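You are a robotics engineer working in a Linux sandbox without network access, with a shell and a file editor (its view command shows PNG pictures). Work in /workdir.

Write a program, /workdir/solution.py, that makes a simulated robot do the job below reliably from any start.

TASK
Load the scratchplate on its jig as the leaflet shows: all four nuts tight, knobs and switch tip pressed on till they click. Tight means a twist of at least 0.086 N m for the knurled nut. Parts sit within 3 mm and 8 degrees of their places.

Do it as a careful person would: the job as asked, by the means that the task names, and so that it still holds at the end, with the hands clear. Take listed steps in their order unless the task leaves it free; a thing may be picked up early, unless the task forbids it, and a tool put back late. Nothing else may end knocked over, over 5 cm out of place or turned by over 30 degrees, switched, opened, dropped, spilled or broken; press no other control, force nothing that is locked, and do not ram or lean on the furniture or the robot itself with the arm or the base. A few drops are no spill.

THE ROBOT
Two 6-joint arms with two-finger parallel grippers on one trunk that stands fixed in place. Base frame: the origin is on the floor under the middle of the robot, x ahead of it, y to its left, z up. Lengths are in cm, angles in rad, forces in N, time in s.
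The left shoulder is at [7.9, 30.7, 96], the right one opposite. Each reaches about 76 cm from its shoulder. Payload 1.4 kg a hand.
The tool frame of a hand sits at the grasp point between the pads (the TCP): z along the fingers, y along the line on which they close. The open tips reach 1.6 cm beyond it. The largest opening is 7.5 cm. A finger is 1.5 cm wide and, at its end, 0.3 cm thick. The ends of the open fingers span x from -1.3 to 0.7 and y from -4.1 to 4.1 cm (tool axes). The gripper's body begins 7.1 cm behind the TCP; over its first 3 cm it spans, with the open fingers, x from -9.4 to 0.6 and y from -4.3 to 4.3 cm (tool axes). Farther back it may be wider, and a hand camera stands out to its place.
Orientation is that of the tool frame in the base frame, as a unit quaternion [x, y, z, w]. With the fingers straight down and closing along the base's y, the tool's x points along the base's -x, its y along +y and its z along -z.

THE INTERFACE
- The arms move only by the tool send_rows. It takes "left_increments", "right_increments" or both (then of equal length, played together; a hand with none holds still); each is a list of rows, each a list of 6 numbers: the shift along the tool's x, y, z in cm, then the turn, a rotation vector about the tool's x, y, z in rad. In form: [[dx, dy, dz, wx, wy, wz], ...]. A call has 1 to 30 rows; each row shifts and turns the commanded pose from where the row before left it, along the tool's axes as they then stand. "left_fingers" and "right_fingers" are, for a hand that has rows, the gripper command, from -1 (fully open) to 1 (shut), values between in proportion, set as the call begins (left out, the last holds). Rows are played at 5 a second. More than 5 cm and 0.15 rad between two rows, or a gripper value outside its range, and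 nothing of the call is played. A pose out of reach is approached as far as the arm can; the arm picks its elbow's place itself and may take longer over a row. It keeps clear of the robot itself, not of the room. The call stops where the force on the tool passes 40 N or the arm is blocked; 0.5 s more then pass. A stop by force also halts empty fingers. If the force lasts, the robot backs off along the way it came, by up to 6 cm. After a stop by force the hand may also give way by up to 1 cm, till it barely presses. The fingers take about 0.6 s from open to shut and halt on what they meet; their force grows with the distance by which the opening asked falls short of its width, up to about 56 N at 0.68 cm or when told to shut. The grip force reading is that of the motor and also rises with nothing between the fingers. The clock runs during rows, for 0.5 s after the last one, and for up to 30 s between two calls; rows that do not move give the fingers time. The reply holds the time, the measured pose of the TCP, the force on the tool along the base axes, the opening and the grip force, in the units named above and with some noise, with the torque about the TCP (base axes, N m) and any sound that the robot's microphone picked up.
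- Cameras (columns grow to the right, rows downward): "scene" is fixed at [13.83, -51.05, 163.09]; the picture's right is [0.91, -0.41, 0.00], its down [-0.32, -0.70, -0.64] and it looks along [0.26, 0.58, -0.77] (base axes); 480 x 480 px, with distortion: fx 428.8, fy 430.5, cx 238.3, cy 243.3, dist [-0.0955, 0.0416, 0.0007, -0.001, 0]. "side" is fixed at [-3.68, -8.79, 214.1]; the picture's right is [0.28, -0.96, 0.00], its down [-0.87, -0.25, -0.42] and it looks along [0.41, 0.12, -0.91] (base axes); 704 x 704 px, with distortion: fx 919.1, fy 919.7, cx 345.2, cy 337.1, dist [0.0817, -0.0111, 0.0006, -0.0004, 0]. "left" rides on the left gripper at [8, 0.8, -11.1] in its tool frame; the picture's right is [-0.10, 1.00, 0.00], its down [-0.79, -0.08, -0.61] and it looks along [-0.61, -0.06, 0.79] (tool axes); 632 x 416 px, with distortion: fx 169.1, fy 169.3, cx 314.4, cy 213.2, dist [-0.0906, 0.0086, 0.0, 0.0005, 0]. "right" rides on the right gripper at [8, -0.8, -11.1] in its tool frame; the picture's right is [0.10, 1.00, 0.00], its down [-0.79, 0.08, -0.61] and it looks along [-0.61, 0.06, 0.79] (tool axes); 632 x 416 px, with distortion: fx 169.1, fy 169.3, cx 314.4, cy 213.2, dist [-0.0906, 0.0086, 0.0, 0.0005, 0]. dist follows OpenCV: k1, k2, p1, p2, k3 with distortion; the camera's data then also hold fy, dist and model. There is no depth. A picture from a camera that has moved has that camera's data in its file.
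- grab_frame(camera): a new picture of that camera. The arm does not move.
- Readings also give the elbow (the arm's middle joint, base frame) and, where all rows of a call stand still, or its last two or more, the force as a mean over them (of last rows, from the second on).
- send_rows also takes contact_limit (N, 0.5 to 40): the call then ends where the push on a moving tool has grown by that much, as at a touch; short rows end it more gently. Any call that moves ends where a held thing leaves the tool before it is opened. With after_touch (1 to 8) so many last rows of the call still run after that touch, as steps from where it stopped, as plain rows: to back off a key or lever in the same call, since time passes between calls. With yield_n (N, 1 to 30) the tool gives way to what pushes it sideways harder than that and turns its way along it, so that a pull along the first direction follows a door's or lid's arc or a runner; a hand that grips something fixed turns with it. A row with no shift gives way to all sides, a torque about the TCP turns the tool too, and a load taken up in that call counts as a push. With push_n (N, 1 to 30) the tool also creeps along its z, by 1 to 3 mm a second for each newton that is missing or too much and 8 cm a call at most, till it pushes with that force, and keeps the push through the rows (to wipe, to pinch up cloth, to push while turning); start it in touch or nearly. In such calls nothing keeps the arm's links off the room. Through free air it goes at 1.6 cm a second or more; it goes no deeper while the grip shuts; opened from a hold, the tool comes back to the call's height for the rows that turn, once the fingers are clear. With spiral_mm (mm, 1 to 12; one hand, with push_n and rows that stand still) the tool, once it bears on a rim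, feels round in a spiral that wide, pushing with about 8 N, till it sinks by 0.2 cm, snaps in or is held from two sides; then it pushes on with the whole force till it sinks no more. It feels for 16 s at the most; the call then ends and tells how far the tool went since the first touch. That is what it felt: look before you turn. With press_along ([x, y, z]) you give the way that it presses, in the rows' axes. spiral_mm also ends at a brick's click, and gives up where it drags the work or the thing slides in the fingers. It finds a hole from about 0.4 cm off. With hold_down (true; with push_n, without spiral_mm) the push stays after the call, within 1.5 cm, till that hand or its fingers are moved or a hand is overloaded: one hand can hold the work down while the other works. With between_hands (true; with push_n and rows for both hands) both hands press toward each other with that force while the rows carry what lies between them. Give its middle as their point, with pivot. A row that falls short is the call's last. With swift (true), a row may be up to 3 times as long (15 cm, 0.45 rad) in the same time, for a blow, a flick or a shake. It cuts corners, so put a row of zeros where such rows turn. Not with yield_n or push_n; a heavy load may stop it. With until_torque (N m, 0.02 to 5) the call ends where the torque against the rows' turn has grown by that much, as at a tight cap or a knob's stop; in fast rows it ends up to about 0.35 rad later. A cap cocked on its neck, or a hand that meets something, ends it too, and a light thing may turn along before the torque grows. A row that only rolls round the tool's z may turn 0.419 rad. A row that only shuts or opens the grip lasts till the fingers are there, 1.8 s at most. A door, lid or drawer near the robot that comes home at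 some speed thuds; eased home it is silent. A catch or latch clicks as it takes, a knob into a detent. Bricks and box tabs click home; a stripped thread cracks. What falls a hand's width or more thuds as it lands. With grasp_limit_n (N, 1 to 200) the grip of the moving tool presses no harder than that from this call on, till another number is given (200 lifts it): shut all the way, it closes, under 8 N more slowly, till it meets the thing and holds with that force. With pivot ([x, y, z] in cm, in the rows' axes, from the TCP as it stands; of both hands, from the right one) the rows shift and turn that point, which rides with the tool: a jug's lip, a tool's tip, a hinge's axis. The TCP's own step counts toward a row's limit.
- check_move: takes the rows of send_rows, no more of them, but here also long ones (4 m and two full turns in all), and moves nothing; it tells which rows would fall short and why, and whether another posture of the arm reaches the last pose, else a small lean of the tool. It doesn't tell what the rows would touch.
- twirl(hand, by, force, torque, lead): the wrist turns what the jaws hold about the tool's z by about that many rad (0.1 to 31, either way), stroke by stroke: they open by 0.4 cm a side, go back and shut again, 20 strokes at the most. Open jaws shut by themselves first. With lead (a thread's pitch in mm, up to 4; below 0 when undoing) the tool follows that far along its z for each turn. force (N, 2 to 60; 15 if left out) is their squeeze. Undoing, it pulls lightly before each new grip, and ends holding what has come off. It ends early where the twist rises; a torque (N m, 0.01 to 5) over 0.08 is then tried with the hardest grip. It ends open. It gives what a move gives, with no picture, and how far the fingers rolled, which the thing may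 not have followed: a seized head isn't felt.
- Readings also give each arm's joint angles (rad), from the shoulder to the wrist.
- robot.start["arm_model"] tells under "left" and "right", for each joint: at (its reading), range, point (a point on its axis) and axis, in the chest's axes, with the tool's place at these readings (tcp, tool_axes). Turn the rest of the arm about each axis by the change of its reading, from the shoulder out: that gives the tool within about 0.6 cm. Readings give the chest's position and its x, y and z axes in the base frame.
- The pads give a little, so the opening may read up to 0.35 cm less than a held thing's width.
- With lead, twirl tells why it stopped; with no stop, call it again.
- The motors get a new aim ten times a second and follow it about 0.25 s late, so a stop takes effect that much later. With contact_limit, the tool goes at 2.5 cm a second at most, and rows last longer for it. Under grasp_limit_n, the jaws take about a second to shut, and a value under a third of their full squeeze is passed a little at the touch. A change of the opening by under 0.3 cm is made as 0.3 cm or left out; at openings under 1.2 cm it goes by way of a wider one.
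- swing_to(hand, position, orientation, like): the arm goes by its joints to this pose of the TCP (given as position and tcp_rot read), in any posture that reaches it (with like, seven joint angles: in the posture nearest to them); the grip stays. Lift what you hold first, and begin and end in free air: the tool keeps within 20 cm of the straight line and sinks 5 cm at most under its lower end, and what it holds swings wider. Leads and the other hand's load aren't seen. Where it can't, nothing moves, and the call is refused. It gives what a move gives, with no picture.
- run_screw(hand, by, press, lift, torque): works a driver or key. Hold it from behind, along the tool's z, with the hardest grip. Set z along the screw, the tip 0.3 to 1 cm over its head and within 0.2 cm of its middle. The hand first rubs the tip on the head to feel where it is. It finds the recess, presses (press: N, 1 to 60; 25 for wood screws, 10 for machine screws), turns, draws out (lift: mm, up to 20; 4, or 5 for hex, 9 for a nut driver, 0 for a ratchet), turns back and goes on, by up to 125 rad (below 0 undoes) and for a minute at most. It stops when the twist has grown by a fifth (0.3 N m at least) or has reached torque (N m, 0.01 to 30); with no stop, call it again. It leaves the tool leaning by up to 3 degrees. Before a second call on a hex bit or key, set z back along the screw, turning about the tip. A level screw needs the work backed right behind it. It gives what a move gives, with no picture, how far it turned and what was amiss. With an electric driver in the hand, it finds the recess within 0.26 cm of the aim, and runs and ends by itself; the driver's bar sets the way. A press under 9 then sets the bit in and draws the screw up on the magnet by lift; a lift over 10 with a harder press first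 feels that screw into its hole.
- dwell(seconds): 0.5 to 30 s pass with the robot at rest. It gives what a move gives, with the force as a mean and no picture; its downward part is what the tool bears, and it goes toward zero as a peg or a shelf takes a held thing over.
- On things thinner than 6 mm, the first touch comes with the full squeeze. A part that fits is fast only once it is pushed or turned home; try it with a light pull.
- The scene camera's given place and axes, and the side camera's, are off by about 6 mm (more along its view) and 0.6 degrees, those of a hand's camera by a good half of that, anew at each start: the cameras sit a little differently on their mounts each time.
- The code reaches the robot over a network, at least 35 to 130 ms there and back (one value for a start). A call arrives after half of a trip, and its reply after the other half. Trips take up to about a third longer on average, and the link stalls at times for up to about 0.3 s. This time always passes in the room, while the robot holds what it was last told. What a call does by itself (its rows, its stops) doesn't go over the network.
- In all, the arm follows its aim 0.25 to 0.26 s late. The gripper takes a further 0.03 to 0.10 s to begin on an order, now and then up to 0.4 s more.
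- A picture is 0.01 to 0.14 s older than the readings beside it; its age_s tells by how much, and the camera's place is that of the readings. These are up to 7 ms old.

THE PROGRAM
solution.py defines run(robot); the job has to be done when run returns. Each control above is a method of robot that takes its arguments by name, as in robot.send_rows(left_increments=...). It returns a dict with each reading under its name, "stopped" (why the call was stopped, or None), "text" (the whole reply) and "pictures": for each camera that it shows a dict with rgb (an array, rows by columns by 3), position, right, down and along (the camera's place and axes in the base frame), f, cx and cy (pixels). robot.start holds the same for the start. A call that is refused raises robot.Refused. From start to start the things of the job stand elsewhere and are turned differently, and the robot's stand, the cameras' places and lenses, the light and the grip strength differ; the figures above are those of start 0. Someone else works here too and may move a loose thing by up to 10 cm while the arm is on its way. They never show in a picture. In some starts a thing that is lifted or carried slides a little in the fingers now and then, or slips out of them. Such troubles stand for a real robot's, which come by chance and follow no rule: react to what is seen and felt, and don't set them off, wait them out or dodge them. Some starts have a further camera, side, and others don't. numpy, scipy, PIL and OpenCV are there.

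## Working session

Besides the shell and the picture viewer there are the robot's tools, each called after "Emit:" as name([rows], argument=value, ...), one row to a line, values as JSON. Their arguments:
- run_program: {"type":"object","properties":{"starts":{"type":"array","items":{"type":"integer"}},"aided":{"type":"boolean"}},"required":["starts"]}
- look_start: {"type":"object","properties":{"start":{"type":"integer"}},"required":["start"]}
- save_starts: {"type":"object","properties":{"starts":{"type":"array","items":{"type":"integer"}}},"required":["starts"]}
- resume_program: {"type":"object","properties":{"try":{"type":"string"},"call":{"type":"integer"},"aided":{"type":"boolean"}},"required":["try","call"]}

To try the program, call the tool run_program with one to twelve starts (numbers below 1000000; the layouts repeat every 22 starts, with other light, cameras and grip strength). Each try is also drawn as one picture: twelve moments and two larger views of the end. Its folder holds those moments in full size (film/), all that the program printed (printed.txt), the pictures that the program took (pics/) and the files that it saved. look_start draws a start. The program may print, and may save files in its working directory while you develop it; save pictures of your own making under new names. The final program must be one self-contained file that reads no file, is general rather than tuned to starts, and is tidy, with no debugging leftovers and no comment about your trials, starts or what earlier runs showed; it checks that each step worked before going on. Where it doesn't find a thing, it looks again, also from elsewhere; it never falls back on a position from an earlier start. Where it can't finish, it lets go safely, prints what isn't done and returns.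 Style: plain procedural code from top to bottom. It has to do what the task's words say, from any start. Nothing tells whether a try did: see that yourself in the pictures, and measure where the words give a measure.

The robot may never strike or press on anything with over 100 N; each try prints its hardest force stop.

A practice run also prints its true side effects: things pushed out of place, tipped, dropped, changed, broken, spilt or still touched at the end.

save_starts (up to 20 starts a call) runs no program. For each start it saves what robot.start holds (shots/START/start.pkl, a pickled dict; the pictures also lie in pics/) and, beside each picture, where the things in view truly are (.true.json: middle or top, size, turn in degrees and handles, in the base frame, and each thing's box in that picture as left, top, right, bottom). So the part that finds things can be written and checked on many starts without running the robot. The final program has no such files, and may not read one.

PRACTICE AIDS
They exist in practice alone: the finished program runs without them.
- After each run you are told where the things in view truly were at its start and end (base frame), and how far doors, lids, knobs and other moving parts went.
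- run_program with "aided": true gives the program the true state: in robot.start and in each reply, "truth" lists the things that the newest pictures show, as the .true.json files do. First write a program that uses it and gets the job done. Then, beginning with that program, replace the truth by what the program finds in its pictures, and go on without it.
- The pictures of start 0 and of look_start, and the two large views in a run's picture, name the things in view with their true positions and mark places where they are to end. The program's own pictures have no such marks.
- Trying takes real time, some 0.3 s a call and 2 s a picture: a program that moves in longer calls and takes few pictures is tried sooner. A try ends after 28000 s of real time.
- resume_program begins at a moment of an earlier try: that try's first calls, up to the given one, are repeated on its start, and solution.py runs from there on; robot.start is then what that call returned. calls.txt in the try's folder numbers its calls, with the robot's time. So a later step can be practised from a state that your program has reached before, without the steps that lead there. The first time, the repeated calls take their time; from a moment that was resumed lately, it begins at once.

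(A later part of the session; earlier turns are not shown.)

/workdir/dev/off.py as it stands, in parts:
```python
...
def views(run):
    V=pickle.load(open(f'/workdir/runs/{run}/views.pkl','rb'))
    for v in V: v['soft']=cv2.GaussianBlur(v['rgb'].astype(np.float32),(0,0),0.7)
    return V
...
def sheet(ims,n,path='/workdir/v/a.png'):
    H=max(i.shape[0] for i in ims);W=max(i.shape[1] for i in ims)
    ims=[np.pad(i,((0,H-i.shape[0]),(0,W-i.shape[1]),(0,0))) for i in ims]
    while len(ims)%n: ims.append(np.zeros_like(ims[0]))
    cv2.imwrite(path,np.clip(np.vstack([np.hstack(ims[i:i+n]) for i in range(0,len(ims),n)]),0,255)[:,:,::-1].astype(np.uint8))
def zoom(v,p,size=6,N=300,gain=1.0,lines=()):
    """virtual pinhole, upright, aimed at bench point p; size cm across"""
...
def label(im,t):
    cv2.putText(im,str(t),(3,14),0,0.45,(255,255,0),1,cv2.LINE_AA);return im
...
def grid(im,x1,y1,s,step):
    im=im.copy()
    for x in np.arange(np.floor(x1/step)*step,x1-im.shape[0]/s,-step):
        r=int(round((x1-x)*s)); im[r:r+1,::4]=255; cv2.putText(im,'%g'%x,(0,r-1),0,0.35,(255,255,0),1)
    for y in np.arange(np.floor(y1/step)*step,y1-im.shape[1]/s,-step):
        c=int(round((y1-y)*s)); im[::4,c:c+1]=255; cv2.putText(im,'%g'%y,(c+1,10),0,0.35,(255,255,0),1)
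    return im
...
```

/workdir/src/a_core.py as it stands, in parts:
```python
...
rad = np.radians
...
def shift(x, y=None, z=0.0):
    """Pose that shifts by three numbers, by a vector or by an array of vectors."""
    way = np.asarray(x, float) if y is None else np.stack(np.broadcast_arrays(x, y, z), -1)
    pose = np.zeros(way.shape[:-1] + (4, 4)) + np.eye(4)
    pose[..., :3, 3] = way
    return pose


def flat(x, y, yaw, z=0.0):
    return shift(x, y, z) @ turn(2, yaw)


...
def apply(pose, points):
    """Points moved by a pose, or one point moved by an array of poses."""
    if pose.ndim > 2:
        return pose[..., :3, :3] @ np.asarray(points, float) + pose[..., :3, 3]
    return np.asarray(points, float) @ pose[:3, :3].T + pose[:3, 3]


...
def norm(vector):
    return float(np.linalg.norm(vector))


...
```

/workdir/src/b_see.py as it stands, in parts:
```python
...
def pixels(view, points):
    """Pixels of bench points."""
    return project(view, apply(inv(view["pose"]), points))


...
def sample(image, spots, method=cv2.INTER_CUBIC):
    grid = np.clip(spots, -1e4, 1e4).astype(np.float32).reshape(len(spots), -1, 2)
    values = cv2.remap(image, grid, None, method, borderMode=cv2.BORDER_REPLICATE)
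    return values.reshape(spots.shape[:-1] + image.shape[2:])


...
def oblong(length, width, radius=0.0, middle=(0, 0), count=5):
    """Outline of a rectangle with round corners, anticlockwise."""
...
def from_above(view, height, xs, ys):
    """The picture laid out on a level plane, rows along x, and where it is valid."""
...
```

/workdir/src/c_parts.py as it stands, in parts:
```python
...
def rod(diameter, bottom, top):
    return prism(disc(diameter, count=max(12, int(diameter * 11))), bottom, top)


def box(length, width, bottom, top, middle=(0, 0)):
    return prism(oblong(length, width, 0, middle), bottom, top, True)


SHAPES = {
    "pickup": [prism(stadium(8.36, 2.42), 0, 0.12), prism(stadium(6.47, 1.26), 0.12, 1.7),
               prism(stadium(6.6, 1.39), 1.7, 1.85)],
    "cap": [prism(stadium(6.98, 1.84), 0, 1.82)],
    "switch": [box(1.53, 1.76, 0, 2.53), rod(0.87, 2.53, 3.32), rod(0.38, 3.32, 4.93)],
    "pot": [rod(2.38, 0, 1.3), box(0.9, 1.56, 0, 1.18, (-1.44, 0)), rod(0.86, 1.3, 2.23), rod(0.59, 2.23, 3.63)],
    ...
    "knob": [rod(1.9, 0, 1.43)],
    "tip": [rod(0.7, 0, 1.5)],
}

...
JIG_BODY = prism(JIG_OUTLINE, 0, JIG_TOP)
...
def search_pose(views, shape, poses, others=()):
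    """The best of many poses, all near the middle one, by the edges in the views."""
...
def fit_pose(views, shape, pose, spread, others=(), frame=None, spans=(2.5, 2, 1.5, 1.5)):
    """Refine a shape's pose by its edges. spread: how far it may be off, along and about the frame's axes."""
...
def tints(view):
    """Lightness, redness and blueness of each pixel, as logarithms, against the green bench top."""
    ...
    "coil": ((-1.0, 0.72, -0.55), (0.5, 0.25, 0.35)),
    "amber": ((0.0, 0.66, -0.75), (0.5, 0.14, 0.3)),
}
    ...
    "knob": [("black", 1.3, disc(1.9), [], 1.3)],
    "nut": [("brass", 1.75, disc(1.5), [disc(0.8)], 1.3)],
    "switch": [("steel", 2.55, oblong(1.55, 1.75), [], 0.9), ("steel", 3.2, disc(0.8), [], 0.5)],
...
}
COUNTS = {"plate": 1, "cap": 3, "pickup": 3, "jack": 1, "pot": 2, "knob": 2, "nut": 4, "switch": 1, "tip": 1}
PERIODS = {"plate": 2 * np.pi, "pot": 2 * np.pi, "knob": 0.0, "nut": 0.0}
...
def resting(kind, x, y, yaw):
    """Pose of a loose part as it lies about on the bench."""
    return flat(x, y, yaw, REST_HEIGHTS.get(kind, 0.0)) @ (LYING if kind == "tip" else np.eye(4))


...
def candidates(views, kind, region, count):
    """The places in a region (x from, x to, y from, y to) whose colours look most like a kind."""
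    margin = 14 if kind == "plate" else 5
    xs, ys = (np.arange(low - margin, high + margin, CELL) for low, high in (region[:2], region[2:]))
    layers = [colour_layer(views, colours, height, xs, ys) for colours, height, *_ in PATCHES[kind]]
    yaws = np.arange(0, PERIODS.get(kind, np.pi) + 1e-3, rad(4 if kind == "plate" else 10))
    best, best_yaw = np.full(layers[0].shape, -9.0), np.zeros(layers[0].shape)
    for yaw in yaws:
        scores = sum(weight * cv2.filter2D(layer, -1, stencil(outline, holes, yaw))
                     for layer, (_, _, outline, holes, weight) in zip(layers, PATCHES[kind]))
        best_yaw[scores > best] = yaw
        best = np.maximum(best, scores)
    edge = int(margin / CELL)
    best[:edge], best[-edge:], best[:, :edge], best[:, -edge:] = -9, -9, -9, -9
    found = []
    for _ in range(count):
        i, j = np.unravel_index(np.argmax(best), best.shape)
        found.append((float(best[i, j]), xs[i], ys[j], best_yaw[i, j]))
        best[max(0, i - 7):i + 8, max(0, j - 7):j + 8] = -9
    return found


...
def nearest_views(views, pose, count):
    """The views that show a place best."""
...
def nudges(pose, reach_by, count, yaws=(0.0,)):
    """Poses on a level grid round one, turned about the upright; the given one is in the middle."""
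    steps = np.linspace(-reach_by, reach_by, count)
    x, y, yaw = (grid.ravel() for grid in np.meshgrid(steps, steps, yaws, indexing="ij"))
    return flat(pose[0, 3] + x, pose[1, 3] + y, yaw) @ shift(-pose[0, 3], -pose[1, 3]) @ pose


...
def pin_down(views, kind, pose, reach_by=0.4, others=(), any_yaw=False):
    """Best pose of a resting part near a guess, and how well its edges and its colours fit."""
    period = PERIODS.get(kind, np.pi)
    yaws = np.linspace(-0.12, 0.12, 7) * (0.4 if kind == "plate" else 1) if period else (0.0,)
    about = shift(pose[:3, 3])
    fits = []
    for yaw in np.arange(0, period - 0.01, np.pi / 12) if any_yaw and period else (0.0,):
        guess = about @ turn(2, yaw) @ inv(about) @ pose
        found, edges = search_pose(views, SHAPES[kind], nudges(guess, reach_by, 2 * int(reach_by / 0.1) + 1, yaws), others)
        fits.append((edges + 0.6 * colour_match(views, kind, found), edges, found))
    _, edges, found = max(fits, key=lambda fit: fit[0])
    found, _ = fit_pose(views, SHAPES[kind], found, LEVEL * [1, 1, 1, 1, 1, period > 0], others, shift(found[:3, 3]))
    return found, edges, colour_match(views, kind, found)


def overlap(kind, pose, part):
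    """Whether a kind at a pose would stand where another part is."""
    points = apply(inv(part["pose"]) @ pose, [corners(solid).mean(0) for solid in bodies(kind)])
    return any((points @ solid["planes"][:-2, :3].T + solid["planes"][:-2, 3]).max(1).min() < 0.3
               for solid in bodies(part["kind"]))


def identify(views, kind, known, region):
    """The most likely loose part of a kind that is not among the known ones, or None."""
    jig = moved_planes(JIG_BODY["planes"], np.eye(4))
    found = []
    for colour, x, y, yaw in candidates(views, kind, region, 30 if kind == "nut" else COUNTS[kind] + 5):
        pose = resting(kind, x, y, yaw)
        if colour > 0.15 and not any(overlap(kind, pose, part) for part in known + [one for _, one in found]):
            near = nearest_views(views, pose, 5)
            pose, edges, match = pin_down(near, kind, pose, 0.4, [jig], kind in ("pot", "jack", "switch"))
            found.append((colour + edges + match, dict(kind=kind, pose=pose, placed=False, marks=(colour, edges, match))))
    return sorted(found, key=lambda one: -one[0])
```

```bash
cd /workdir && cat dev/hooks.py dev/off.py dev/e4.py dev/det2.py; ls start0 start0/pics shots | head -60
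```

```text
import pickle as _pk, time as _time
_LOG=[];_OUT=open('out.txt','w');_T0=_time.time();_CALLS=[0]
np.set_printoptions(precision=3,suppress=True,linewidth=200)
def note(*w):
    print(f"[{_CALLS[0]} {state['reply']['time_s']:.0f}s]",*[round(x,3) if isinstance(x,float) else x for x in w],file=_OUT,flush=True)
class _Spy:
    def __init__(s,r): s.r=r;s.start=r.start;s.Refused=r.Refused
    def __getattr__(s,n):
        f=getattr(s.r,n)
        def g(**k):
            x=f(**k);_CALLS[0]+=1
            if n!='grab_frame':
                L=[l for l in x['text'].split('\n') if not l.startswith(('time_s','left_','right_','chest','left joints','right joints','stops so far'))]
                if L and n!='check_move': note('  TEXT',n,' | '.join(L)[:600])
            if 'truth' in x and x['truth']: state['truth']=x['truth']
            return x
        return g
_look0=look
def look(*a,**k):
    v=_look0(*a,**k);v['call']=_CALLS[0];v['mount']=state[v['hand']]['mount'];v['bench']=state['bench'];v['truth']=state.get('truth')
    _LOG.append({k:x for k,x in v.items() if k not in('soft',)});return v
def save():
    _pk.dump(_LOG,open('views.pkl','wb'))
    _pk.dump({k:v for k,v in state.items() if k not in('robot',)},open('state.pkl','wb'))
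    note('real',_time.time()-_T0)
def truth(name):
    return [inv(state['bench'])@flat(t['centre'][0],t['centre'][1],rad(t['yaw']),74) for t in state['robot'].start['truth'] if name in t['name']]
def run(robot):
    import traceback
    try: main(_Spy(robot))
    except Exception: print(traceback.format_exc()[-700:]);note(traceback.format_exc())
    save()
import sys,pickle,glob,os,json
_src=''.join(open(f).read() for f in sorted(glob.glob('/workdir/src/[a-y]_*.py')))
exec(compile(_src,'SRC','exec'))
np.set_printoptions(precision=3,suppress=True,linewidth=200)
def views(run):
    V=pickle.load(open(f'/workdir/runs/{run}/views.pkl','rb'))
    for v in V: v['soft']=cv2.GaussianBlur(v['rgb'].astype(np.float32),(0,0),0.7)
    return V
def load_state(run):
    state.clear(); state.update(pickle.load(open(f'/workdir/runs/{run}/state.pkl','rb')))
def sheet(ims,n,path='/workdir/v/a.png'):
    H=max(i.shape[0] for i in ims);W=max(i.shape[1] for i in ims)
    ims=[np.pad(i,((0,H-i.shape[0]),(0,W-i.shape[1]),(0,0))) for i in ims]
    while len(ims)%n: ims.append(np.zeros_like(ims[0]))
    cv2.imwrite(path,np.clip(np.vstack([np.hstack(ims[i:i+n]) for i in range(0,len(ims),n)]),0,255)[:,:,::-1].astype(np.uint8))
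def zoom(v,p,size=6,N=300,gain=1.0,lines=()):
    """virtual pinhole, upright, aimed at bench point p; size cm across"""
    c=v['pose'][:3,3];p=np.array(p,float);z=(p-c)/norm(p-c);x=np.cross(z,[0,0,1.]);x/=norm(x);y=np.cross(z,x)
    g=(np.arange(N)-N/2+.5)*size/N
    P=p+g[None,:,None]*x+g[:,None,None]*y
    im=np.clip(sample(v['rgb'].astype('f4'),pixels(v,P))*gain,0,255).astype(np.uint8).copy()
    for L,col in lines:
        d=np.asarray(L,float)-c;k=norm(p-c)/(d@z);uv=np.c_[d@x*k,d@y*k]*N/size+N/2-.5
        cv2.polylines(im,[np.round(uv*16).astype(np.int32)],True,col,1,cv2.LINE_AA,4)
    return im
def label(im,t):
    cv2.putText(im,str(t),(3,14),0,0.45,(255,255,0),1,cv2.LINE_AA);return im
def old_views(run):
    V=views(run)
    for v in V: v['pose']=shift(0,0,0.2)@v['pose']
    return V
def top(v,z,x0,x1,y0,y1,s,gain=1.):
    im,ok=from_above(v,z,np.arange(x1,x0,-1/s),np.arange(y1,y0,-1/s)); return np.clip(im*ok[...,None]*gain,0,255).astype('u1')
def grid(im,x1,y1,s,step):
    im=im.copy()
    for x in np.arange(np.floor(x1/step)*step,x1-im.shape[0]/s,-step):
        r=int(round((x1-x)*s)); im[r:r+1,::4]=255; cv2.putText(im,'%g'%x,(0,r-1),0,0.35,(255,255,0),1)
    for y in np.arange(np.floor(y1/step)*step,y1-im.shape[1]/s,-step):
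        c=int(round((y1-y)*s)); im[::4,c:c+1]=255; cv2.putText(im,'%g'%y,(c+1,10),0,0.35,(255,255,0),1)
    return im
def zoom_fit(v,shape,pose,size=6,N=300,gain=1.3,others=(),at=None):
    rows=shown_edges(v,shape,pose,others)
    p=apply(pose,[0,0,0 if isinstance(shape,np.ndarray) else max(s['top'] for s in shape)/2]) if at is None else np.array(at,float)
    im=zoom(v,p,size,N,gain)
    c=v['pose'][:3,3];z=(p-c)/norm(p-c);x=np.cross(z,[0,0,1.]);x/=norm(x);y=np.cross(z,x)
    d=apply(pose,rows[:,0])-c;k=norm(p-c)/(d@z);uv=np.c_[d@x*k,d@y*k]*N/size+N/2-.5
    for q in uv: cv2.circle(im,tuple(np.round(q*16).astype(int)),14,(255,0,255),-1,cv2.LINE_AA,4)
    return im
YAW0={'pickup':90,'cap':90,'switch':90,'pot':90,'jack':90,'nut':0,'knob':0}
NAME={'coil':'pickup','pickup cap':'cap','switch':'switch','potent':'pot','jack':'jack','nut':'nut','knob':'knob','plate':'plate'}
def truths(v,run=None):
    out=[]
    T=v['truth'] if run is None else [t for w in run for t in (w['truth'] or [])]
    for t in {tuple(t['centre']):t for t in T}.values():
        k=[b for a,b in NAME.items() if a in t['name']][0]
        out.append((k,inv(v['bench'])@flat(t['centre'][0],t['centre'][1],rad(t['yaw']+90),t['foot_top_z'][0])))
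    return out
def show(v,k=1,extra=()):
    im=cv2.resize(v['rgb'],None,fx=k,fy=k,interpolation=cv2.INTER_CUBIC).copy()
    cs,_=cv2.findContours(cv2.resize(v['hidden'],None,fx=k,fy=k),cv2.RETR_LIST,cv2.CHAIN_APPROX_NONE);cv2.drawContours(im,cs,-1,(0,255,255),1)
    for pts,col in [(JIG_EDGES[:,0],(255,0,255))]+list(extra):
        for q in pixels(v,pts)[apply(inv(v['pose']),pts)[:,2]>1]: cv2.circle(im,tuple(np.round(((q+.5)*k-.5)*16).astype(int)),10,col,-1,cv2.LINE_AA,4)
    return im

def shoulder(hand): return apply(inv(state['bench']),[6,30*SIDE[hand],96])
def lookout(hand,spot,height):
    way=np.array(spot)-shoulder(hand)[:2]; heading=np.arctan2(way[1],way[0]); u=way/norm(way)
    for back in np.arange(0,40,2.):
        for lean in (-0.3,-0.15,0,0.15,0.3):
            P=hand_pose((0,0,height),heading,lean)
            P=shift(*(np.array(spot)-back*u-apply(P,[8,0,-11])[:2]))@P
            if reach(hand,P)>0.1: return P
def best_lean(hand,corner,heading,lo=0.0):
    for lean in np.arange(lo,1.0,0.05):
        if reach(hand,hand_pose(corner,heading,lean))>0.1: return hand_pose(corner,heading,lean)
def park(hand):
    P=true_pose(hand,hand_pose((28,{'left':30,'right':-38}[hand],95),0,0)); move(hand,P,step=4)
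def probe(h,P):
    r=state['robot'].check_move(**{h+'_increments':[to_six(inv(state[h]['command'])@read_pose(h,P)).tolist()]}); return r
def main(robot):
    begin(robot); park('right'); find_jig(); note('bench',state['bench'][:3,3],yaw_of(state['bench']))
    h='left'
    v=look(h,empty=True,rough=True)
    for k,spot in enumerate(((-8,6),(-19,9),(-19,-6),(-19,-22),(-19,-38),(-6,-32),(-4,-14))):
        P=lookout(h,spot,13); move(h,P,rest=1,opening=7.5); pred=where(h)
        v=look(h,empty=True,rough=k<1); note(k,corner_of(P),hand_angles(P),v['agree'],to_six(inv(pred)@v['tool']))
    for k,(c,hd,ln) in enumerate((((-2,-4,7),-0.5,0.45),((2,4,7),0.4,0.6),((-12,-8,9),0.7,0.1))):
        P=best_lean(h,c,hd,ln)
        if P is None: note('skip',c); continue
        move(h,P,rest=1,opening=[5,3.5,7.5][k%3]); pred=where(h)
        v=look(h,empty=True); note(k,hand_angles(P),v['agree'],to_six(inv(pred)@v['tool']))
    if EXTRA:
        fingers(h,0,60)
        for c in ((-5,15.8,1.0),(-10.5,-5,1.0) if abs(state['bench'][1,3]-33)>2 else (-11.5,4,1.0)):
            P=best_lean(h,c,0,0.2); settle(h,shift(0,0,6)@P,P); v=look(h)
            for k in range(1,7):
                move(h,shift(0,0,-0.3*k)@P,rest=2); v=look(h,steady=False)
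                note('touch',k,corner_of(where(h)),corner_of(v['tool']),reading(h,'ft_force'),v['agree'])
                if reading(h,'ft_force')[2]>8: break
            move(h,shift(0,0,7)@P)
        fingers(h,7.5)
        for x in (25,30,35,40):
            for ln in (-0.7,0,0.5,0.8,1.1):
                P=true_pose(h,hand_pose((x,20,76),-0.3,ln)); r=probe(h,P); note(x,ln,round(reach(h,P),2),r['text'][:250].replace('\n',' | '))
    park(h); h='right'
    for k,spot in enumerate(((-14,-20),(-6,-22),(-6,-38),(-20,-40),(-20,-26)) if abs(yaw_of(state['bench']))<0.3 else ()):
        P=lookout(h,spot,13); move(h,P,rest=1,opening=7.5); pred=where(h)
        v=look(h,empty=True,rough=len(state[h]['sights'])<1); note(k,corner_of(P),hand_angles(P),v['agree'],to_six(inv(pred)@v['tool']))
    if EXTRA:
        for c,hd,ln in (((-5,-31,7),0.3,0.4),((2,-36,6),0.3,0.7),((-8,-26,5),0.5,0.8),((-8,-38,5),0.,0.8)):
            P=best_lean(h,c,hd,ln)
            if P is None: note('skip',c); continue
            move(h,shift(0,0,2)@state[h]['aim'],shift(0,0,2.5)@P,rest=2); v=look(h); note('pic',len(_LOG)-1,v['agree'])
EXTRA=False
exec(open('/workdir/dev/off.py').read())
import time
I=pickle.load(open('dev/inst.pkl','rb'));O={}
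for run in [r for r in I if r.startswith('008')][int(sys.argv[1])::2]:
    V=views(run);t=time.time();line=run[9:];known=[]
    if len(sys.argv)>2: V=[v for v in V if v['hand']=='left'][:8]
    for kind in COUNTS:
        C=identify(V,kind,known,(-27.5,16,-52,20))
        T=[P for k,P,s in I[run] if k==kind]
        line+=' |'+kind[:3]
        known+=[p for _,p in C[:COUNTS[kind]]]
        for n,(sc,p) in enumerate(C[:COUNTS[kind]+1]):
            ok=[P for P in T if norm(P[:2,3]-p['pose'][:2,3])<0.4]
            if n==COUNTS[kind]: line+=' / %.1f'%sc;continue
            if n==COUNTS[kind]-1: line+=' %.1f'%sc
            if not ok and kind not in('knob','tip'): line+=' BAD(%.0f,%.0f)'%tuple(p['pose'][:2,3])
            if ok and kind not in('knob','nut'):
                e=np.degrees(wrap(yaw_of(ok[0])-yaw_of(p['pose']),PERIODS.get(kind,np.pi)))
                if abs(e)>3: line+=' Y%.0f'%e
    O[run]=known
    print(line,'%.0fs'%(time.time()-t))
if len(sys.argv)==2: pickle.dump(O,open(f'dev/known{sys.argv[1]}.pkl','wb'))
shots:
0
1
10
11
12
13
14
15
16
17
18
19
2
20
21
3
4
5
6
7
8
9

start0:
pics

start0/pics:
000_left.json
000_left.png
000_right.json
000_right.png
000_scene.json
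000_scene.png
000_side.json
000_side.png
```

View /workdir/start0/pics/000_side.png

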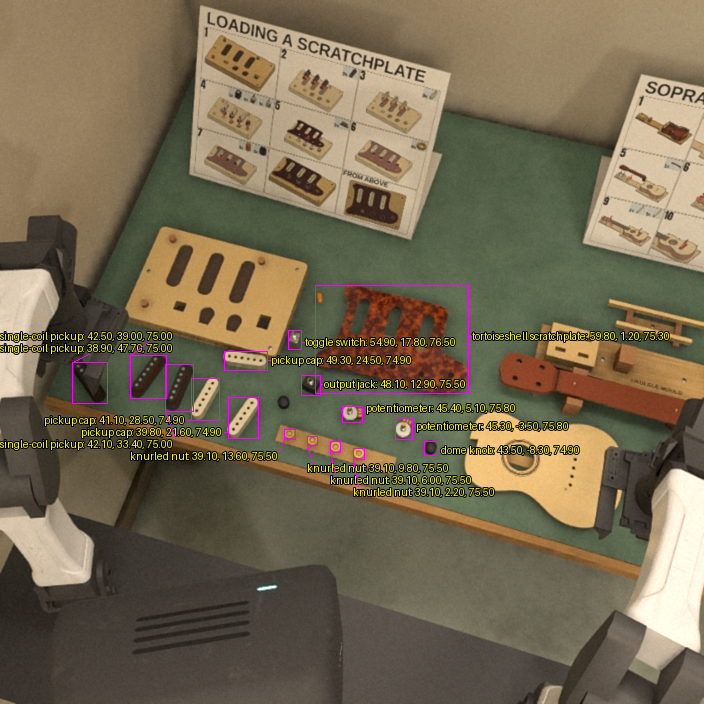

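```bash
cd /workdir && ls -la v | tail -30; ls runs/007_start0 runs/007_start0/pics | head -60; cat runs/008_start23/out.txt | head -30; python3 -c "
import json;print(json.dumps(json.load(open('shots/0/pics/000_side.true.json')))[:1800])"
```

```text
total 9892
drwxr-xr-x  2 agent agent    4096 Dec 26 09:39 .
drwxr-xr-x 10 agent agent    4096 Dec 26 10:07 ..
-rw-r--r--  1 agent agent 1549662 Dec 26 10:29 a.png
-rw-r--r--  1 agent agent 1059113 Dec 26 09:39 b.png
-rw-r--r--  1 agent agent 3694940 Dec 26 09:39 side0.png
-rw-r--r--  1 agent agent 3805591 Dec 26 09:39 side1.png
runs/007_start0:
calls.txt
film
film.png
out.txt
pics
printed.txt
solution.py
state.pkl
views.pkl

runs/007_start0/pics:
000_left.json
000_left.png
000_right.json
000_right.png
000_scene.json
000_scene.png
000_side.json
000_side.png
003_scene.json
003_scene.png
004_side.json
004_side.png
005_left.json
005_left.png
006_left.json
006_left.png
008_left.json
008_left.png
010_left.json
010_left.png
013_left.json
013_left.png
015_left.json
015_left.png
018_left.json
018_left.png
020_left.json
020_left.png
022_left.json
022_left.png
025_left.json
025_left.png
027_left.json
027_left.png
029_left.json
029_left.png
[5 4s] bench [65.056 22.961 74.   ] 0.003
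[8 7s] 0 [-7.207  5.981 13.   ] [-0.024  0.3    0.   ] (363, np.int64(363)) [ 0.031  0.06   0.236  0.003  0.005 -0.001]
[10 8s] 1 [-8.218  9.479 13.   ] [0.044 0.3   0.   ] (380, np.int64(380)) [ 0.015  0.116  0.092 -0.001  0.003 -0.004]
[12 10s] 2 [-10.65   -8.757  13.   ] [-0.319  0.3   -0.   ] (379, np.int64(379)) [ 0.083  0.024  0.103 -0.007  0.002  0.004]
[14 12s] 3 [-18.359 -22.468  13.   ] [-0.631  0.3    0.   ] (358, np.int64(359)) [ 0.066  0.032  0.111 -0.009  0.001  0.006]
[16 14s] 4 [-25.103 -31.106  13.   ] [-0.846  0.3   -0.   ] (137, np.int64(139)) [ 0.039 -0.022 -0.038 -0.004  0.003  0.002]
[18 16s] 5 [-18.227 -22.958  13.   ] [-0.637  0.3    0.   ] (356, np.int64(358)) [ 0.016  0.186  0.098 -0.003  0.001  0.001]
[20 18s] 6 [-10.724 -11.407  13.   ] [-0.368  0.3   -0.   ] (395, np.int64(395)) [ 0.017  0.133  0.053 -0.001  0.001 -0.001]
[22 19s] 0 [-0.5  0.5  0. ] (362, np.int64(364)) [ 0.114  0.076 -0.047 -0.002  0.002 -0.002]
[24 22s] 1 [ 0.4   0.65 -0.  ] (355, np.int64(360)) [ 0.052 -0.212 -0.163  0.004 -0.002  0.002]
[26 24s] 2 [0.7  0.15 0.  ] (299, np.int64(299)) [-0.061  0.081  0.031 -0.004 -0.002  0.001]
[29 30s] 0 [-18.216 -23.056  13.   ] [0.627 0.3   0.   ] (0, np.int64(0)) [-0.    -0.    -0.     0.    -0.001  0.003]
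[31 32s] 1 [-13.97  -26.609  13.   ] [0.524 0.3   0.   ] (0, np.int64(0)) [-0.    -0.    -0.    -0.    -0.001  0.   ]
[33 34s] 2 [ -9.09  -38.858  13.   ] [0.271 0.3   0.   ] (0, np.int64(0)) [-0.     0.     0.     0.001 -0.001  0.002]
[35 35s] 3 [ -9.738 -36.656  13.   ] [ 0.315  0.3   -0.   ] (0, np.int64(0)) [-0.     0.     0.    -0.    -0.001  0.001]
[37 37s] 4 [-16.042 -23.297  13.   ] [0.599 0.3   0.   ] (0, np.int64(0)) [ 0.    -0.     0.     0.002  0.001  0.   ]
[37 37s] real 61.4
{"time_s": 0.0, "things": [{"name": "single-coil pickup", "centre": [38.9, 47.7, 75.0], "size": [2.4, 8.3, 1.9], "yaw": -37.0, "tilt": 0, "foot_top_z": [74.0, 75.9], "box": [72, 362, 107, 403]}, {"name": "pickup cap", "centre": [41.1, 28.5, 74.9], "size": [1.8, 7.0, 1.8], "yaw": -99.0, "tilt": 0, "foot_top_z": [74.0, 75.8], "box": [191, 378, 219, 420]}, {"name": "single-coil pickup", "centre": [42.5, 39.0, 75.0], "size": [2.4, 8.3, 1.9], "yaw": -104.0, "tilt": 0, "foot_top_z": [74.0, 75.9], "box": [130, 355, 166, 398]}, {"name": "pickup cap", "centre": [39.8, 21.6, 74.9], "size": [1.8, 7.0, 1.8], "yaw": 75.0, "tilt": 0, "foot_top_z": [74.0, 75.8], "box": [228, 397, 258, 438]}, {"name": "single-coil pickup", "centre": [42.1, 33.4, 75.0], "size": [2.4, 8.3, 1.9], "yaw": -90.0, "tilt": 0, "foot_top_z": [74.0, 75.9], "box": [165, 364, 193, 411]}, {"name": "pickup cap", "centre": [49.3, 24.5, 74.9], "size": [1.8, 7.0, 1.8], "yaw": 7.0, "tilt": 0, "foot_top_z": [74.0, 75.8], "box": [224, 351, 267, 370]}, {"name": "toggle switch", "centre": [54.9, 17.8, 76.5], "size": [1.8, 1.6, 5.0], "yaw": -1.0, "tilt": 0, "foot_top_z": [74.0, 79.0], "box": [288, 330, 301, 349]}, {"name": "potentiometer", "centre": [45.4, 5.1, 75.8], "size": [2.4, 3.1, 3.7], "yaw": 20.0, "tilt": 0, "foot_top_z": [74.0, 77.7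], "box": [342, 406, 362, 422]}, {"name": "potentiometer", "centre": [45.3, -3.5, 75.8], "size": [2.4, 3.1, 3.7], "yaw": 79.0, "tilt": 0, "foot_top_z": [74.0, 77.7], "box": [395, 418, 412, 439]}, {"name": "output jack", "centre": [48.1, 12.9, 75.5], "size": [1.9, 2.4, 3.1], "yaw": 170.0, "tilt": 0, "foot_top_z": [74.0, 77.1], "box": [301, 375, 320, 395]}, {"name": "tortoiseshell scratchplate", "centre": [59.8, 1.2, 75.3], "size": [24.6, 16.3, 0.2], "yaw": -90.0, "tilt": 0, "foot_top_z": [7
```

```bash
cd /workdir && ls runs/003_start0/pics runs/005_start0/pics runs/004_start0/pics | grep png | tr '\n' ' '; cat dev/e1.py | head -40
```

```text
000_left.png 000_right.png 000_scene.png 000_side.png 002_left.png 004_left.png 007_left.png 009_left.png 011_left.png 013_left.png 017_left.png 019_left.png 021_left.png 023_left.png 024_side.png 025_scene.png 000_left.png 000_right.png 000_scene.png 000_side.png 003_left.png 006_left.png 008_left.png 010_left.png 013_left.png 015_left.png 017_left.png 020_left.png 022_left.png 024_left.png 027_left.png 029_left.png 031_left.png 034_left.png 036_left.png 038_left.png 041_left.png 043_left.png 045_left.png 048_left.png 050_left.png 052_left.png 055_left.png 057_left.png 059_left.png 062_left.png 101_left.png 103_left.png 108_left.png 112_left.png 114_left.png 000_left.png 000_right.png 000_scene.png 000_side.png 069_right.png 070_left.png 072_right.png 073_left.png 076_right.png 077_left.png 079_right.png 080_left.png 082_right.png 083_left.png 085_right.png 086_left.png def run(robot):
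    init(robot); t0=time.time()
    T=robot.start['truth']
    n=max([t['centre'] for t in T if 'nut' in t['name']],key=lambda c:c[1])
    O=np.array([n[0]-39.1,n[1]-13.6,0]); h='left'
    rng=np.random.default_rng(int(n[0]*10))
    move(h,[40,25,90],ori(0,0.2))
    k=0
    while k<26:
        p=O+[rng.uniform(42,66),rng.uniform(14,40),rng.uniform(82,92)]
        psi=rad(rng.uniform(-45,45));th=rad(rng.uniform(-5,45))
        R=ori(psi,th)
        camp=p+R@[8,0.8,-11.1]
        p0,R0=S['cmd'][h]
        if camp[1]>O[1]+44 or camp[2]<83 or (p+R@[0,0,-24])[1]>O[1]+40: continue
        if not all(ok(h,p0+(p-p0)*t,ori(*(ang(R0)+(ang(R)-ang(R0))*t))) for t in np.linspace(0.1,1,8)): continue
        move(h,p,R,rest=1,left_fingers=float([-1,-0.5,0,0.5,0.9][k%5])); pic(h); k+=1
        print('pose',p,ang(R),err(h),S['last']['left_ft_force'],S['last']['left_gripper_width'])
    move(h,O+[50,30,86],ori(0,0.5),left_fingers=1.0)
    p=O+[55,30,82.];R=ori(0,0.5)
    move(h,p,R); print('at',err(h))
    move(h,p,R,rest=5); print('rest',err(h))
    for ax in range(3):
        for d in (0.05,0.05,0.05,0.05,-0.05,-0.05,-0.05,-0.05,-0.05,-0.05):
            p=p.copy();p[ax]+=d; move(h,p,R); print(ax,d,meas(h)[0]-O,err(h),S['last']['left_ft_force'])
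    pic(h)
    p=O+[59,22,80.];move(h,p,R);pic(h)
    for z in (79,78.5,78,77.5,77,76.5,76,75.5,75,74.5):
        p[2]=z; r=move(h,p,R,rest=2); print('press',z,meas(h)[0]-O,err(h),r['left_ft_force'],r['left_wrist_torque'],np.array(r['left_joint angles'])[[0,1,3,4,5,6]],ik(h,p,R))
        if z in(78,76.5): pic(h)
        if abs(r['left_ft_force'][2])>28: break
    pic(h)
    move(h,O+[55,22,84],R);print(err(h))
    save(); print('real',time.time()-t0,S['last']['time_s'])
```

```bash
cd /workdir && python3 -c "
import cv2,numpy as np,glob
fs=['runs/003_start0/pics/%s_left.png'%k for k in ('017','019','021','023')]
ims=[cv2.imread(f) for f in fs]
cv2.imwrite('v/a.png',np.vstack([np.hstack(ims[:2]),np.hstack(ims[2:])]))"
```

```text
(no output)
```

View /workdir/v/a.png

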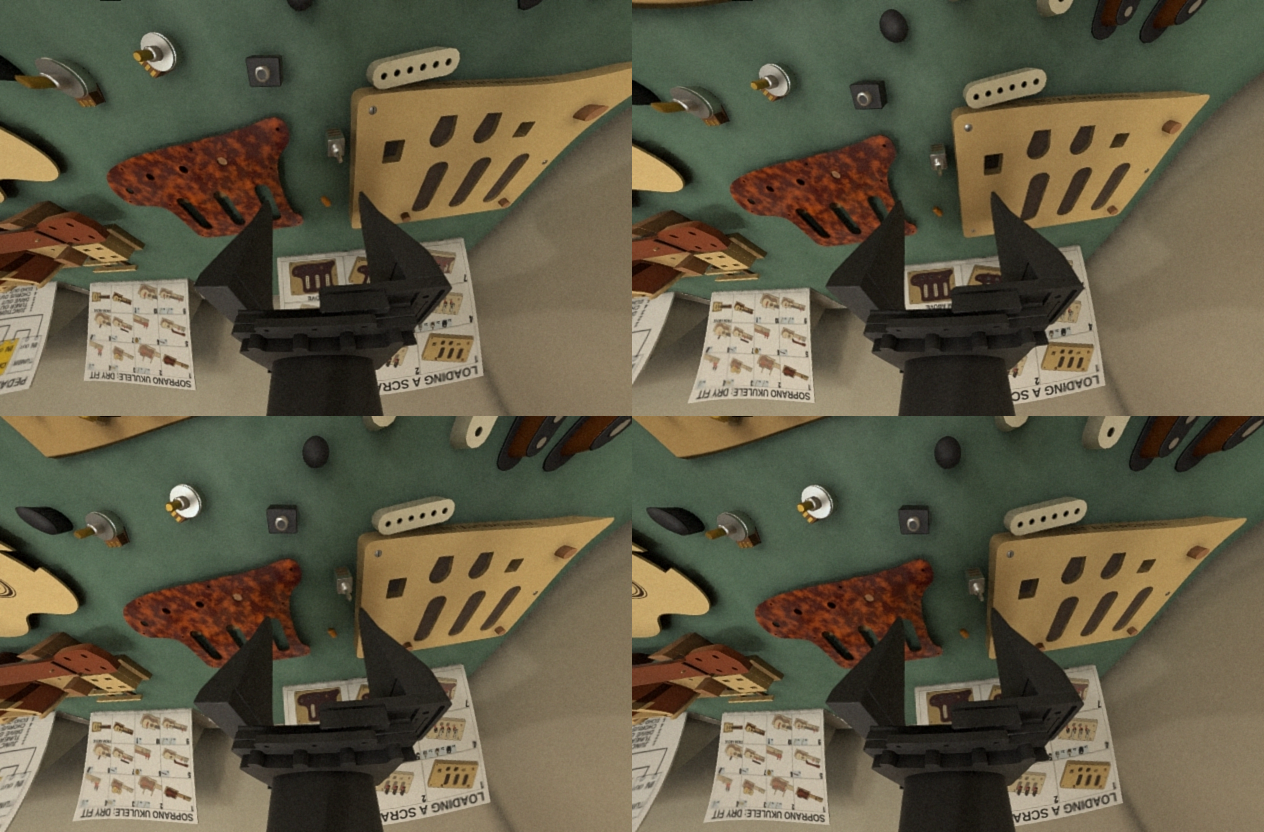

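```bash
cd /workdir && cat > dev/t3.py <<'E'
exec(open('/workdir/dev/off.py').read())
K={**pickle.load(open('dev/known0.pkl','rb')),**pickle.load(open('dev/known1.pkl','rb'))}
ims=[]
for run in list(K)[:6]:
    V=views(run)
    P=shift(-20.6,-23.2,1.38)
    for v in nearest_views(V,P,2): ims.append(label(zoom(v,(-20.6,-25,1.4),16,250,1.3),run[4:]))
    t=[p for p in K[run] if p['kind']=='tip'][0]
    for v in nearest_views(V,t['pose'],3): ims.append(label(zoom(v,t['pose'][:3,3],4,250,1.5),np.round(t['pose'][:2,3],1)))
sheet(ims,5)
E
python3 dev/t3.py
```

```text
(no output)
```

View /workdir/v/a.png

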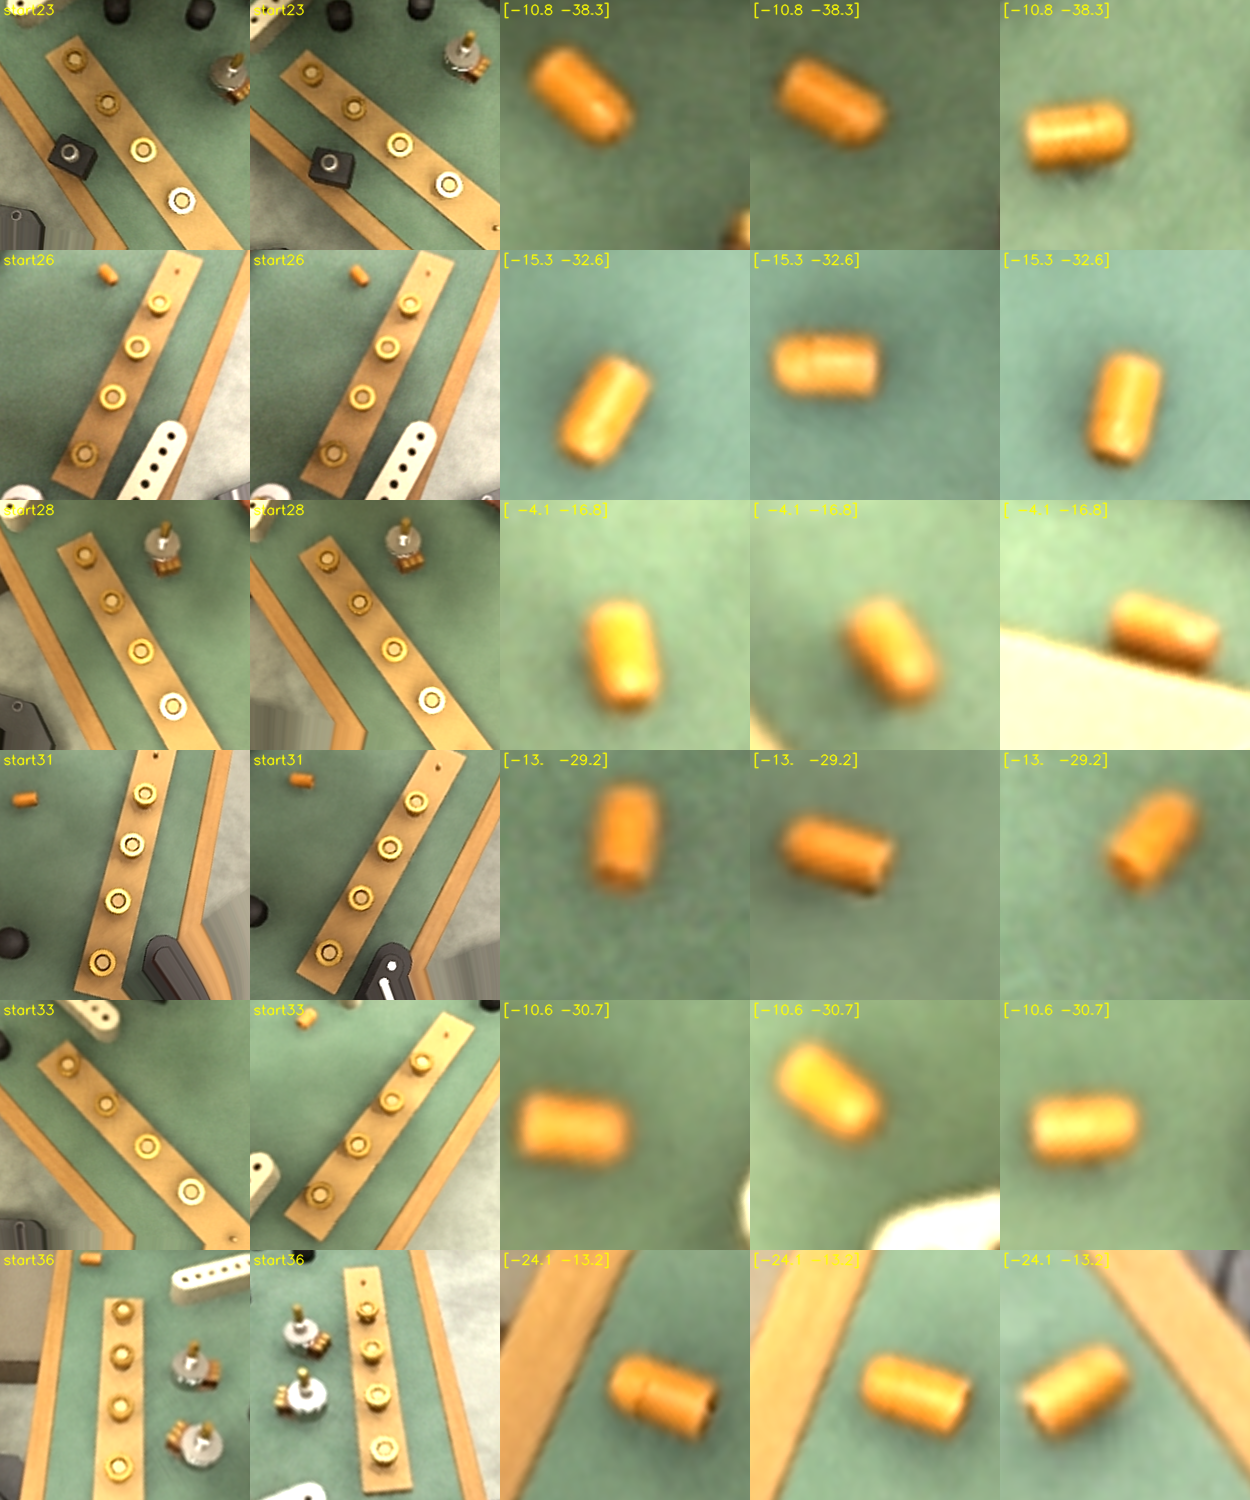

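```bash
cd /workdir && cat > dev/t3.py <<'E'
exec(open('/workdir/dev/off.py').read())
K={**pickle.load(open('dev/known0.pkl','rb')),**pickle.load(open('dev/known1.pkl','rb'))}
VV=[views(r) for r in list(K)[:8]]
vals=[]
for V in VV:
    v=nearest_views(V,shift(-20.6,-25,0),1)[0]
    vals.append(np.median(sample(tints(v),pixels(v,np.array([[-20.6+dx,y,0.5] for dx in(-.9,.9) for y in(-21.3,-25.1,-28.9,-33,-35)]))),0))
print(np.array(vals))
for V in VV[:5]:
    best=[]
    for L in (19.0,19.3,19.6):
      for W in (2.6,2.8,3.0):
        for H in (0.3,0.45,0.6,0.8):
            near=nearest_views(V,shift(-20.6,-27,0),5)
            P,s=fit_pose(near,[box(L,W,0,H)],flat(-20.6,-27,np.pi/2),np.array([.3,.3,0,0,0,.01]))
            best.append((round(s,3),L,W,H,P[:2,3].round(2).tolist()))
    print(sorted(best)[-3:])
ims=[]
for V in VV[:4]:
    for v in sorted(V,key=lambda v:-norm(v['pose'][:2,3]-[-20.6,-25])/v['pose'][2,3])[:16]:
        if nearest_views([v],shift(-20.6,-19.4,0),1) and norm(v['pose'][:2,3]-[-20.6,-19.4])<20: ims.append(zoom(v,(-20.6,-19.4,1),5,250,1.3))
sheet(ims[:10],5)
E
python3 dev/t3.py
```

```text
[[ 0.231  0.399 -0.253]
 [ 0.247  0.409 -0.246]
 [ 0.154  0.401 -0.257]
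 [ 0.411  0.401 -0.25 ]
 [ 0.235  0.409 -0.26 ]
 [ 0.43   0.379 -0.236]
 [ 0.051  0.01   0.007]
 [ 0.112  0.418 -0.26 ]]
[(0.708, 19.6, 2.8, 0.3, [-20.54, -27.2]), (0.71, 19.0, 2.8, 0.3, [-20.54, -26.92]), (0.728, 19.3, 2.8, 0.3, [-20.54, -27.07])]
[(0.727, 19.3, 2.8, 0.45, [-20.63, -27.11]), (0.731, 19.3, 2.8, 0.3, [-20.61, -27.09]), (0.741, 19.6, 2.8, 0.3, [-20.61, -27.21])]
[(0.9, 19.6, 2.8, 0.3, [-20.55, -27.19]), (0.901, 19.0, 2.8, 0.3, [-20.55, -26.9]), (0.929, 19.3, 2.8, 0.3, [-20.55, -27.04])]
[(0.675, 19.0, 2.8, 0.45, [-20.59, -26.95]), (0.679, 19.3, 2.8, 0.3, [-20.57, -26.96]), (0.681, 19.3, 2.8, 0.45, [-20.59, -26.98])]
[(0.706, 19.0, 2.8, 0.3, [-20.54, -26.94]), (0.71, 19.6, 2.8, 0.3, [-20.54, -27.22]), (0.727, 19.3, 2.8, 0.3, [-20.54, -27.08])]
```

View /workdir/v/a.png

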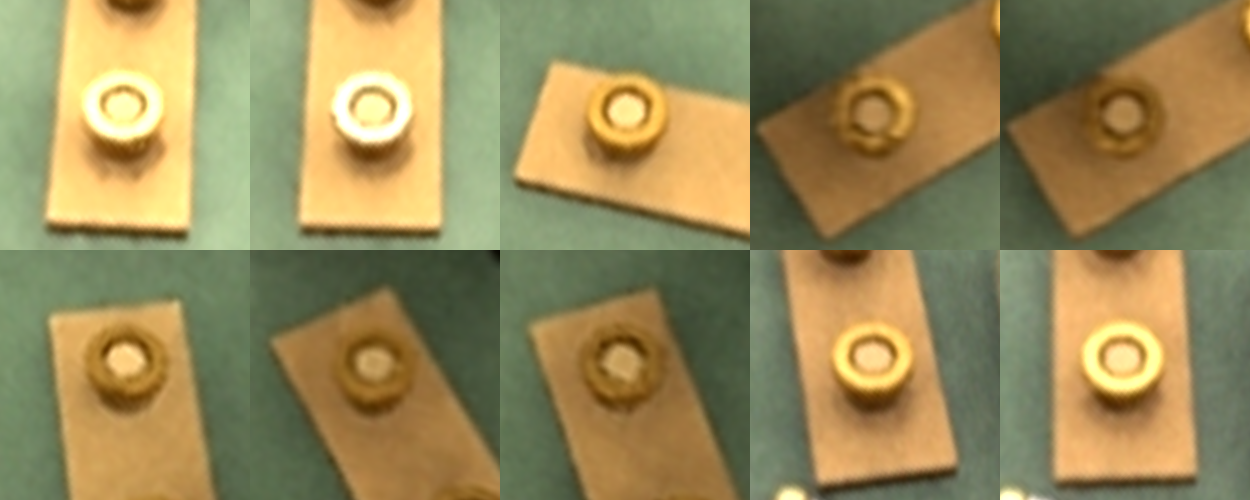

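```bash
cd /workdir && python3 - <<'E'
s=open('src/c_parts.py').read()
s=s.replace('''    "tip": [rod(0.7, 0, 1.5)],
}''','''    "tip": [rod(0.72, 0, 1.15), rod(0.6, 1.15, 1.35), rod(0.36, 1.35, 1.5)],
    "strip": [box(19.3, 2.8, 0, 0.3)],
}''')
s=s.replace('''    "amber": ((''','''    "wood": ((0.25, 0.40, -0.25), (0.45, 0.06, 0.09)),
    "amber": ((''')
s=s.replace('''    "nut": [("brass", 1.75''','''    "strip": [("wood brass", 0.3, oblong(19.3, 2.8), [], 1.3)],
    "nut": [("brass", 1.75''')
s=s.replace('''"knob": 2, "nut": 4,''','''"knob": 2, "strip": 1, "nut": 4,''')
s=s.replace('''margin = 14 if kind == "plate" else 5''','''large = kind in ("plate", "strip")
    margin = 14 if large else 5''').replace('''rad(4 if kind == "plate" else 10)''','''rad(3 if large else 10)''')
s=s.replace('''(0.4 if kind == "plate" else 1)''','''(0.4 if kind in ("plate", "strip") else 1)''')
s=s[:s.index('def identify')]+'''def along_strip(views, strip):
    """The places on the strip whose edges look most like a nut."""
    found = []
    for x in np.arange(-9.0, 9.1, 0.6):
        guess = resting("nut", *apply(strip["pose"], [x, 0, 0])[:2], 0.0)
        pose, edges = search_pose(nearest_views(views, guess, 5), SHAPES["nut"], nudges(guess, 0.3, 7))
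        found.append((edges, pose[0, 3], pose[1, 3], 0.0))
    return sorted(found, reverse=True)


def identify(views, kind, known, region):
    """Likely loose parts of a kind that are not among the known ones, with their scores, the best first."""
    strips = [part for part in known if part["kind"] == "strip"]
    if kind == "nut":
        guesses = sum((along_strip(views, strip) for strip in strips), [])
        known = [part for part in known if part["kind"] != "strip"]
    else:
        guesses = candidates(views, kind, region, COUNTS[kind] + 5)
    found = []
    for score, x, y, yaw in guesses:
        pose = resting(kind, x, y, yaw)
        if score > 0.15 and not any(overlap(kind, pose, part) for part in known + [one for _, one in found]):
            near = nearest_views(views, pose, 5)
            pose, edges, match = pin_down(near, kind, pose, 0.4, [JIG_BODY["planes"]], kind in ("pot", "jack", "switch"))
            found.append((score + edges + match, dict(kind=kind, pose=pose, placed=False, marks=(score, edges, match))))
    return sorted(found, key=lambda one: -one[0])
'''
open('src/c_parts.py','w').write(s)
s=open('dev/det2.py').read()
s=s.replace("kind not in('knob','tip'): line","kind not in('knob','tip','strip'): line").replace("            if ok and kind not","            if kind=='strip': line+='(%.1f,%.1f)'%tuple(p['pose'][:2,3])\n            if ok and kind not")
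open('dev/det2.py','w').write(s)
E
(python3 dev/det2.py 0 & python3 dev/det2.py 1; wait)
```

```text
23 |pla 2.2 |cap 1.7 |pic 1.6 |jac 2.1 / 1.0 |pot 1.9 / 0.7 |kno 2.4 |str 2.7(-20.6,-27.1) |nut 1.9 |swi 1.8 / 1.2 |tip 1.6 / 0.7 13s
26 |pla 2.2 |cap 2.4 |pic 1.8 |jac 2.0 / 0.9 |pot 1.8 |kno 1.6 |str 2.7(-20.6,-27.1) |nut 1.9 |swi 1.8 |tip 1.7 / 0.7 11s
28 |pla 2.3 |cap 1.5 |pic 1.7 |jac 1.9 Y-4 / 1.1 |pot 1.7 / 0.8 |kno 2.5 |str 2.7(-20.6,-27.0) |nut 2.0 |swi 1.8 |tip 1.4 / 0.6 16s
31 |pla 2.2 |cap 2.0 |pic 1.6 |jac 1.9 / 1.1 |pot 1.6 / 0.8 |kno 2.4 |str 2.7(-20.6,-27.0) |nut 1.9 |swi 1.7 / 1.5 |tip 2.2 / 0.8 14s
33 |pla 2.0 |cap 2.1 |pic 1.9 |jac 1.9 / 1.1 |pot 2.0 |kno 2.0 |str 2.8(-20.5,-27.1) |nut 2.0 |swi 1.7 |tip 1.7 / 0.7 11s
36 |pla 2.3 |cap 2.0 |pic 1.5 |jac 1.7 / 0.9 |pot Y-3 1.7 / 0.9 |kno 1.9 |str 2.7(-20.7,-27.2) |nut 1.5 / 1.1 |swi 1.9 / 1.1 |tip 1.7 / 0.7 17s
24 |pla 2.0 |cap 1.9 |pic 1.5 |jac 1.6 / 0.9 |pot 1.2 / 0.8 |kno 2.0 |str 2.2(-20.5,-27.1) |nut 1.3 |swi 1.4 |tip 1.9 / 0.7 14s
27 |pla 2.2 |cap 2.3 |pic 1.8 |jac 1.9 / 1.0 |pot 1.8 / 0.8 |kno 2.1 |str 2.7(-20.6,-27.1) |nut 1.8 |swi 1.7 |tip 1.7 / 0.7 12s
30 |pla 2.2 |cap 2.3 |pic 1.7 |jac 2.0 / 0.9 |pot 1.5 / 0.9 |kno 1.8 |str 2.5(-20.6,-27.1) |nut 1.3 / 1.1 |swi 1.7 |tip 1.6 / 0.7 15s
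32 |pla 2.2 |cap 2.1 / 1.2 |pic 1.8 |jac 2.0 / 1.1 |pot 1.6 / 1.0 |kno 2.3 |str 2.7(-20.6,-27.0) |nut 1.6 / 0.8 |swi 1.9 / 1.1 |tip 2.1 / 0.7 17s
35 |pla 2.2 |cap 2.1 |pic 1.7 |jac 2.1 / 1.1 |pot 1.6 |kno 2.2 |str 2.7(-20.5,-27.1) |nut 1.9 |swi 1.8 |tip 1.4 / 0.7 12s
43 |pla 2.3 BAD(0,-32) |cap 2.2 |pic 1.7 |jac 2.1 / 1.0 |pot 1.6 / 0.9 |kno 2.4 |str 2.7(-20.6,-27.1) |nut 1.8 |swi 1.8 Y3 |tip 1.8 / 0.7 16s
```

```bash
cd /workdir && cat > dev/t3.py <<'E'
exec(open('/workdir/dev/off.py').read())
V=views('008_start26')
ims=[]
def mosaic(V,z,x0,x1,y0,y1,s):
    tot=0;w=1e-9
    xs,ys=np.arange(x1,x0,-1/s),np.arange(y1,y0,-1/s)
    G=np.stack([*np.meshgrid(xs,ys,indexing='ij'),np.full((len(xs),len(ys)),z)],-1)
    for v in V:
        if not v['fixed']: continue
        im,ok=from_above(v,z,xs,ys);d=np.linalg.norm(G-v['pose'][:3,3],axis=-1)
        k=(ok*((v['pose'][2,3]-z)/d**3)**3*1e9)[...,None];tot=tot+im*k;w=w+k
    return (tot/w*1.2).clip(0,255).astype('u1')
a=grid(mosaic(V,3.4,-10,10,-14,14,24),10,14,24,2)
b=grid(mosaic(V,0,-35,25,-60,28,8),25,28,8,5)
sheet([a,b],2)
E
python3 dev/t3.py
```

```text
(no output)
```

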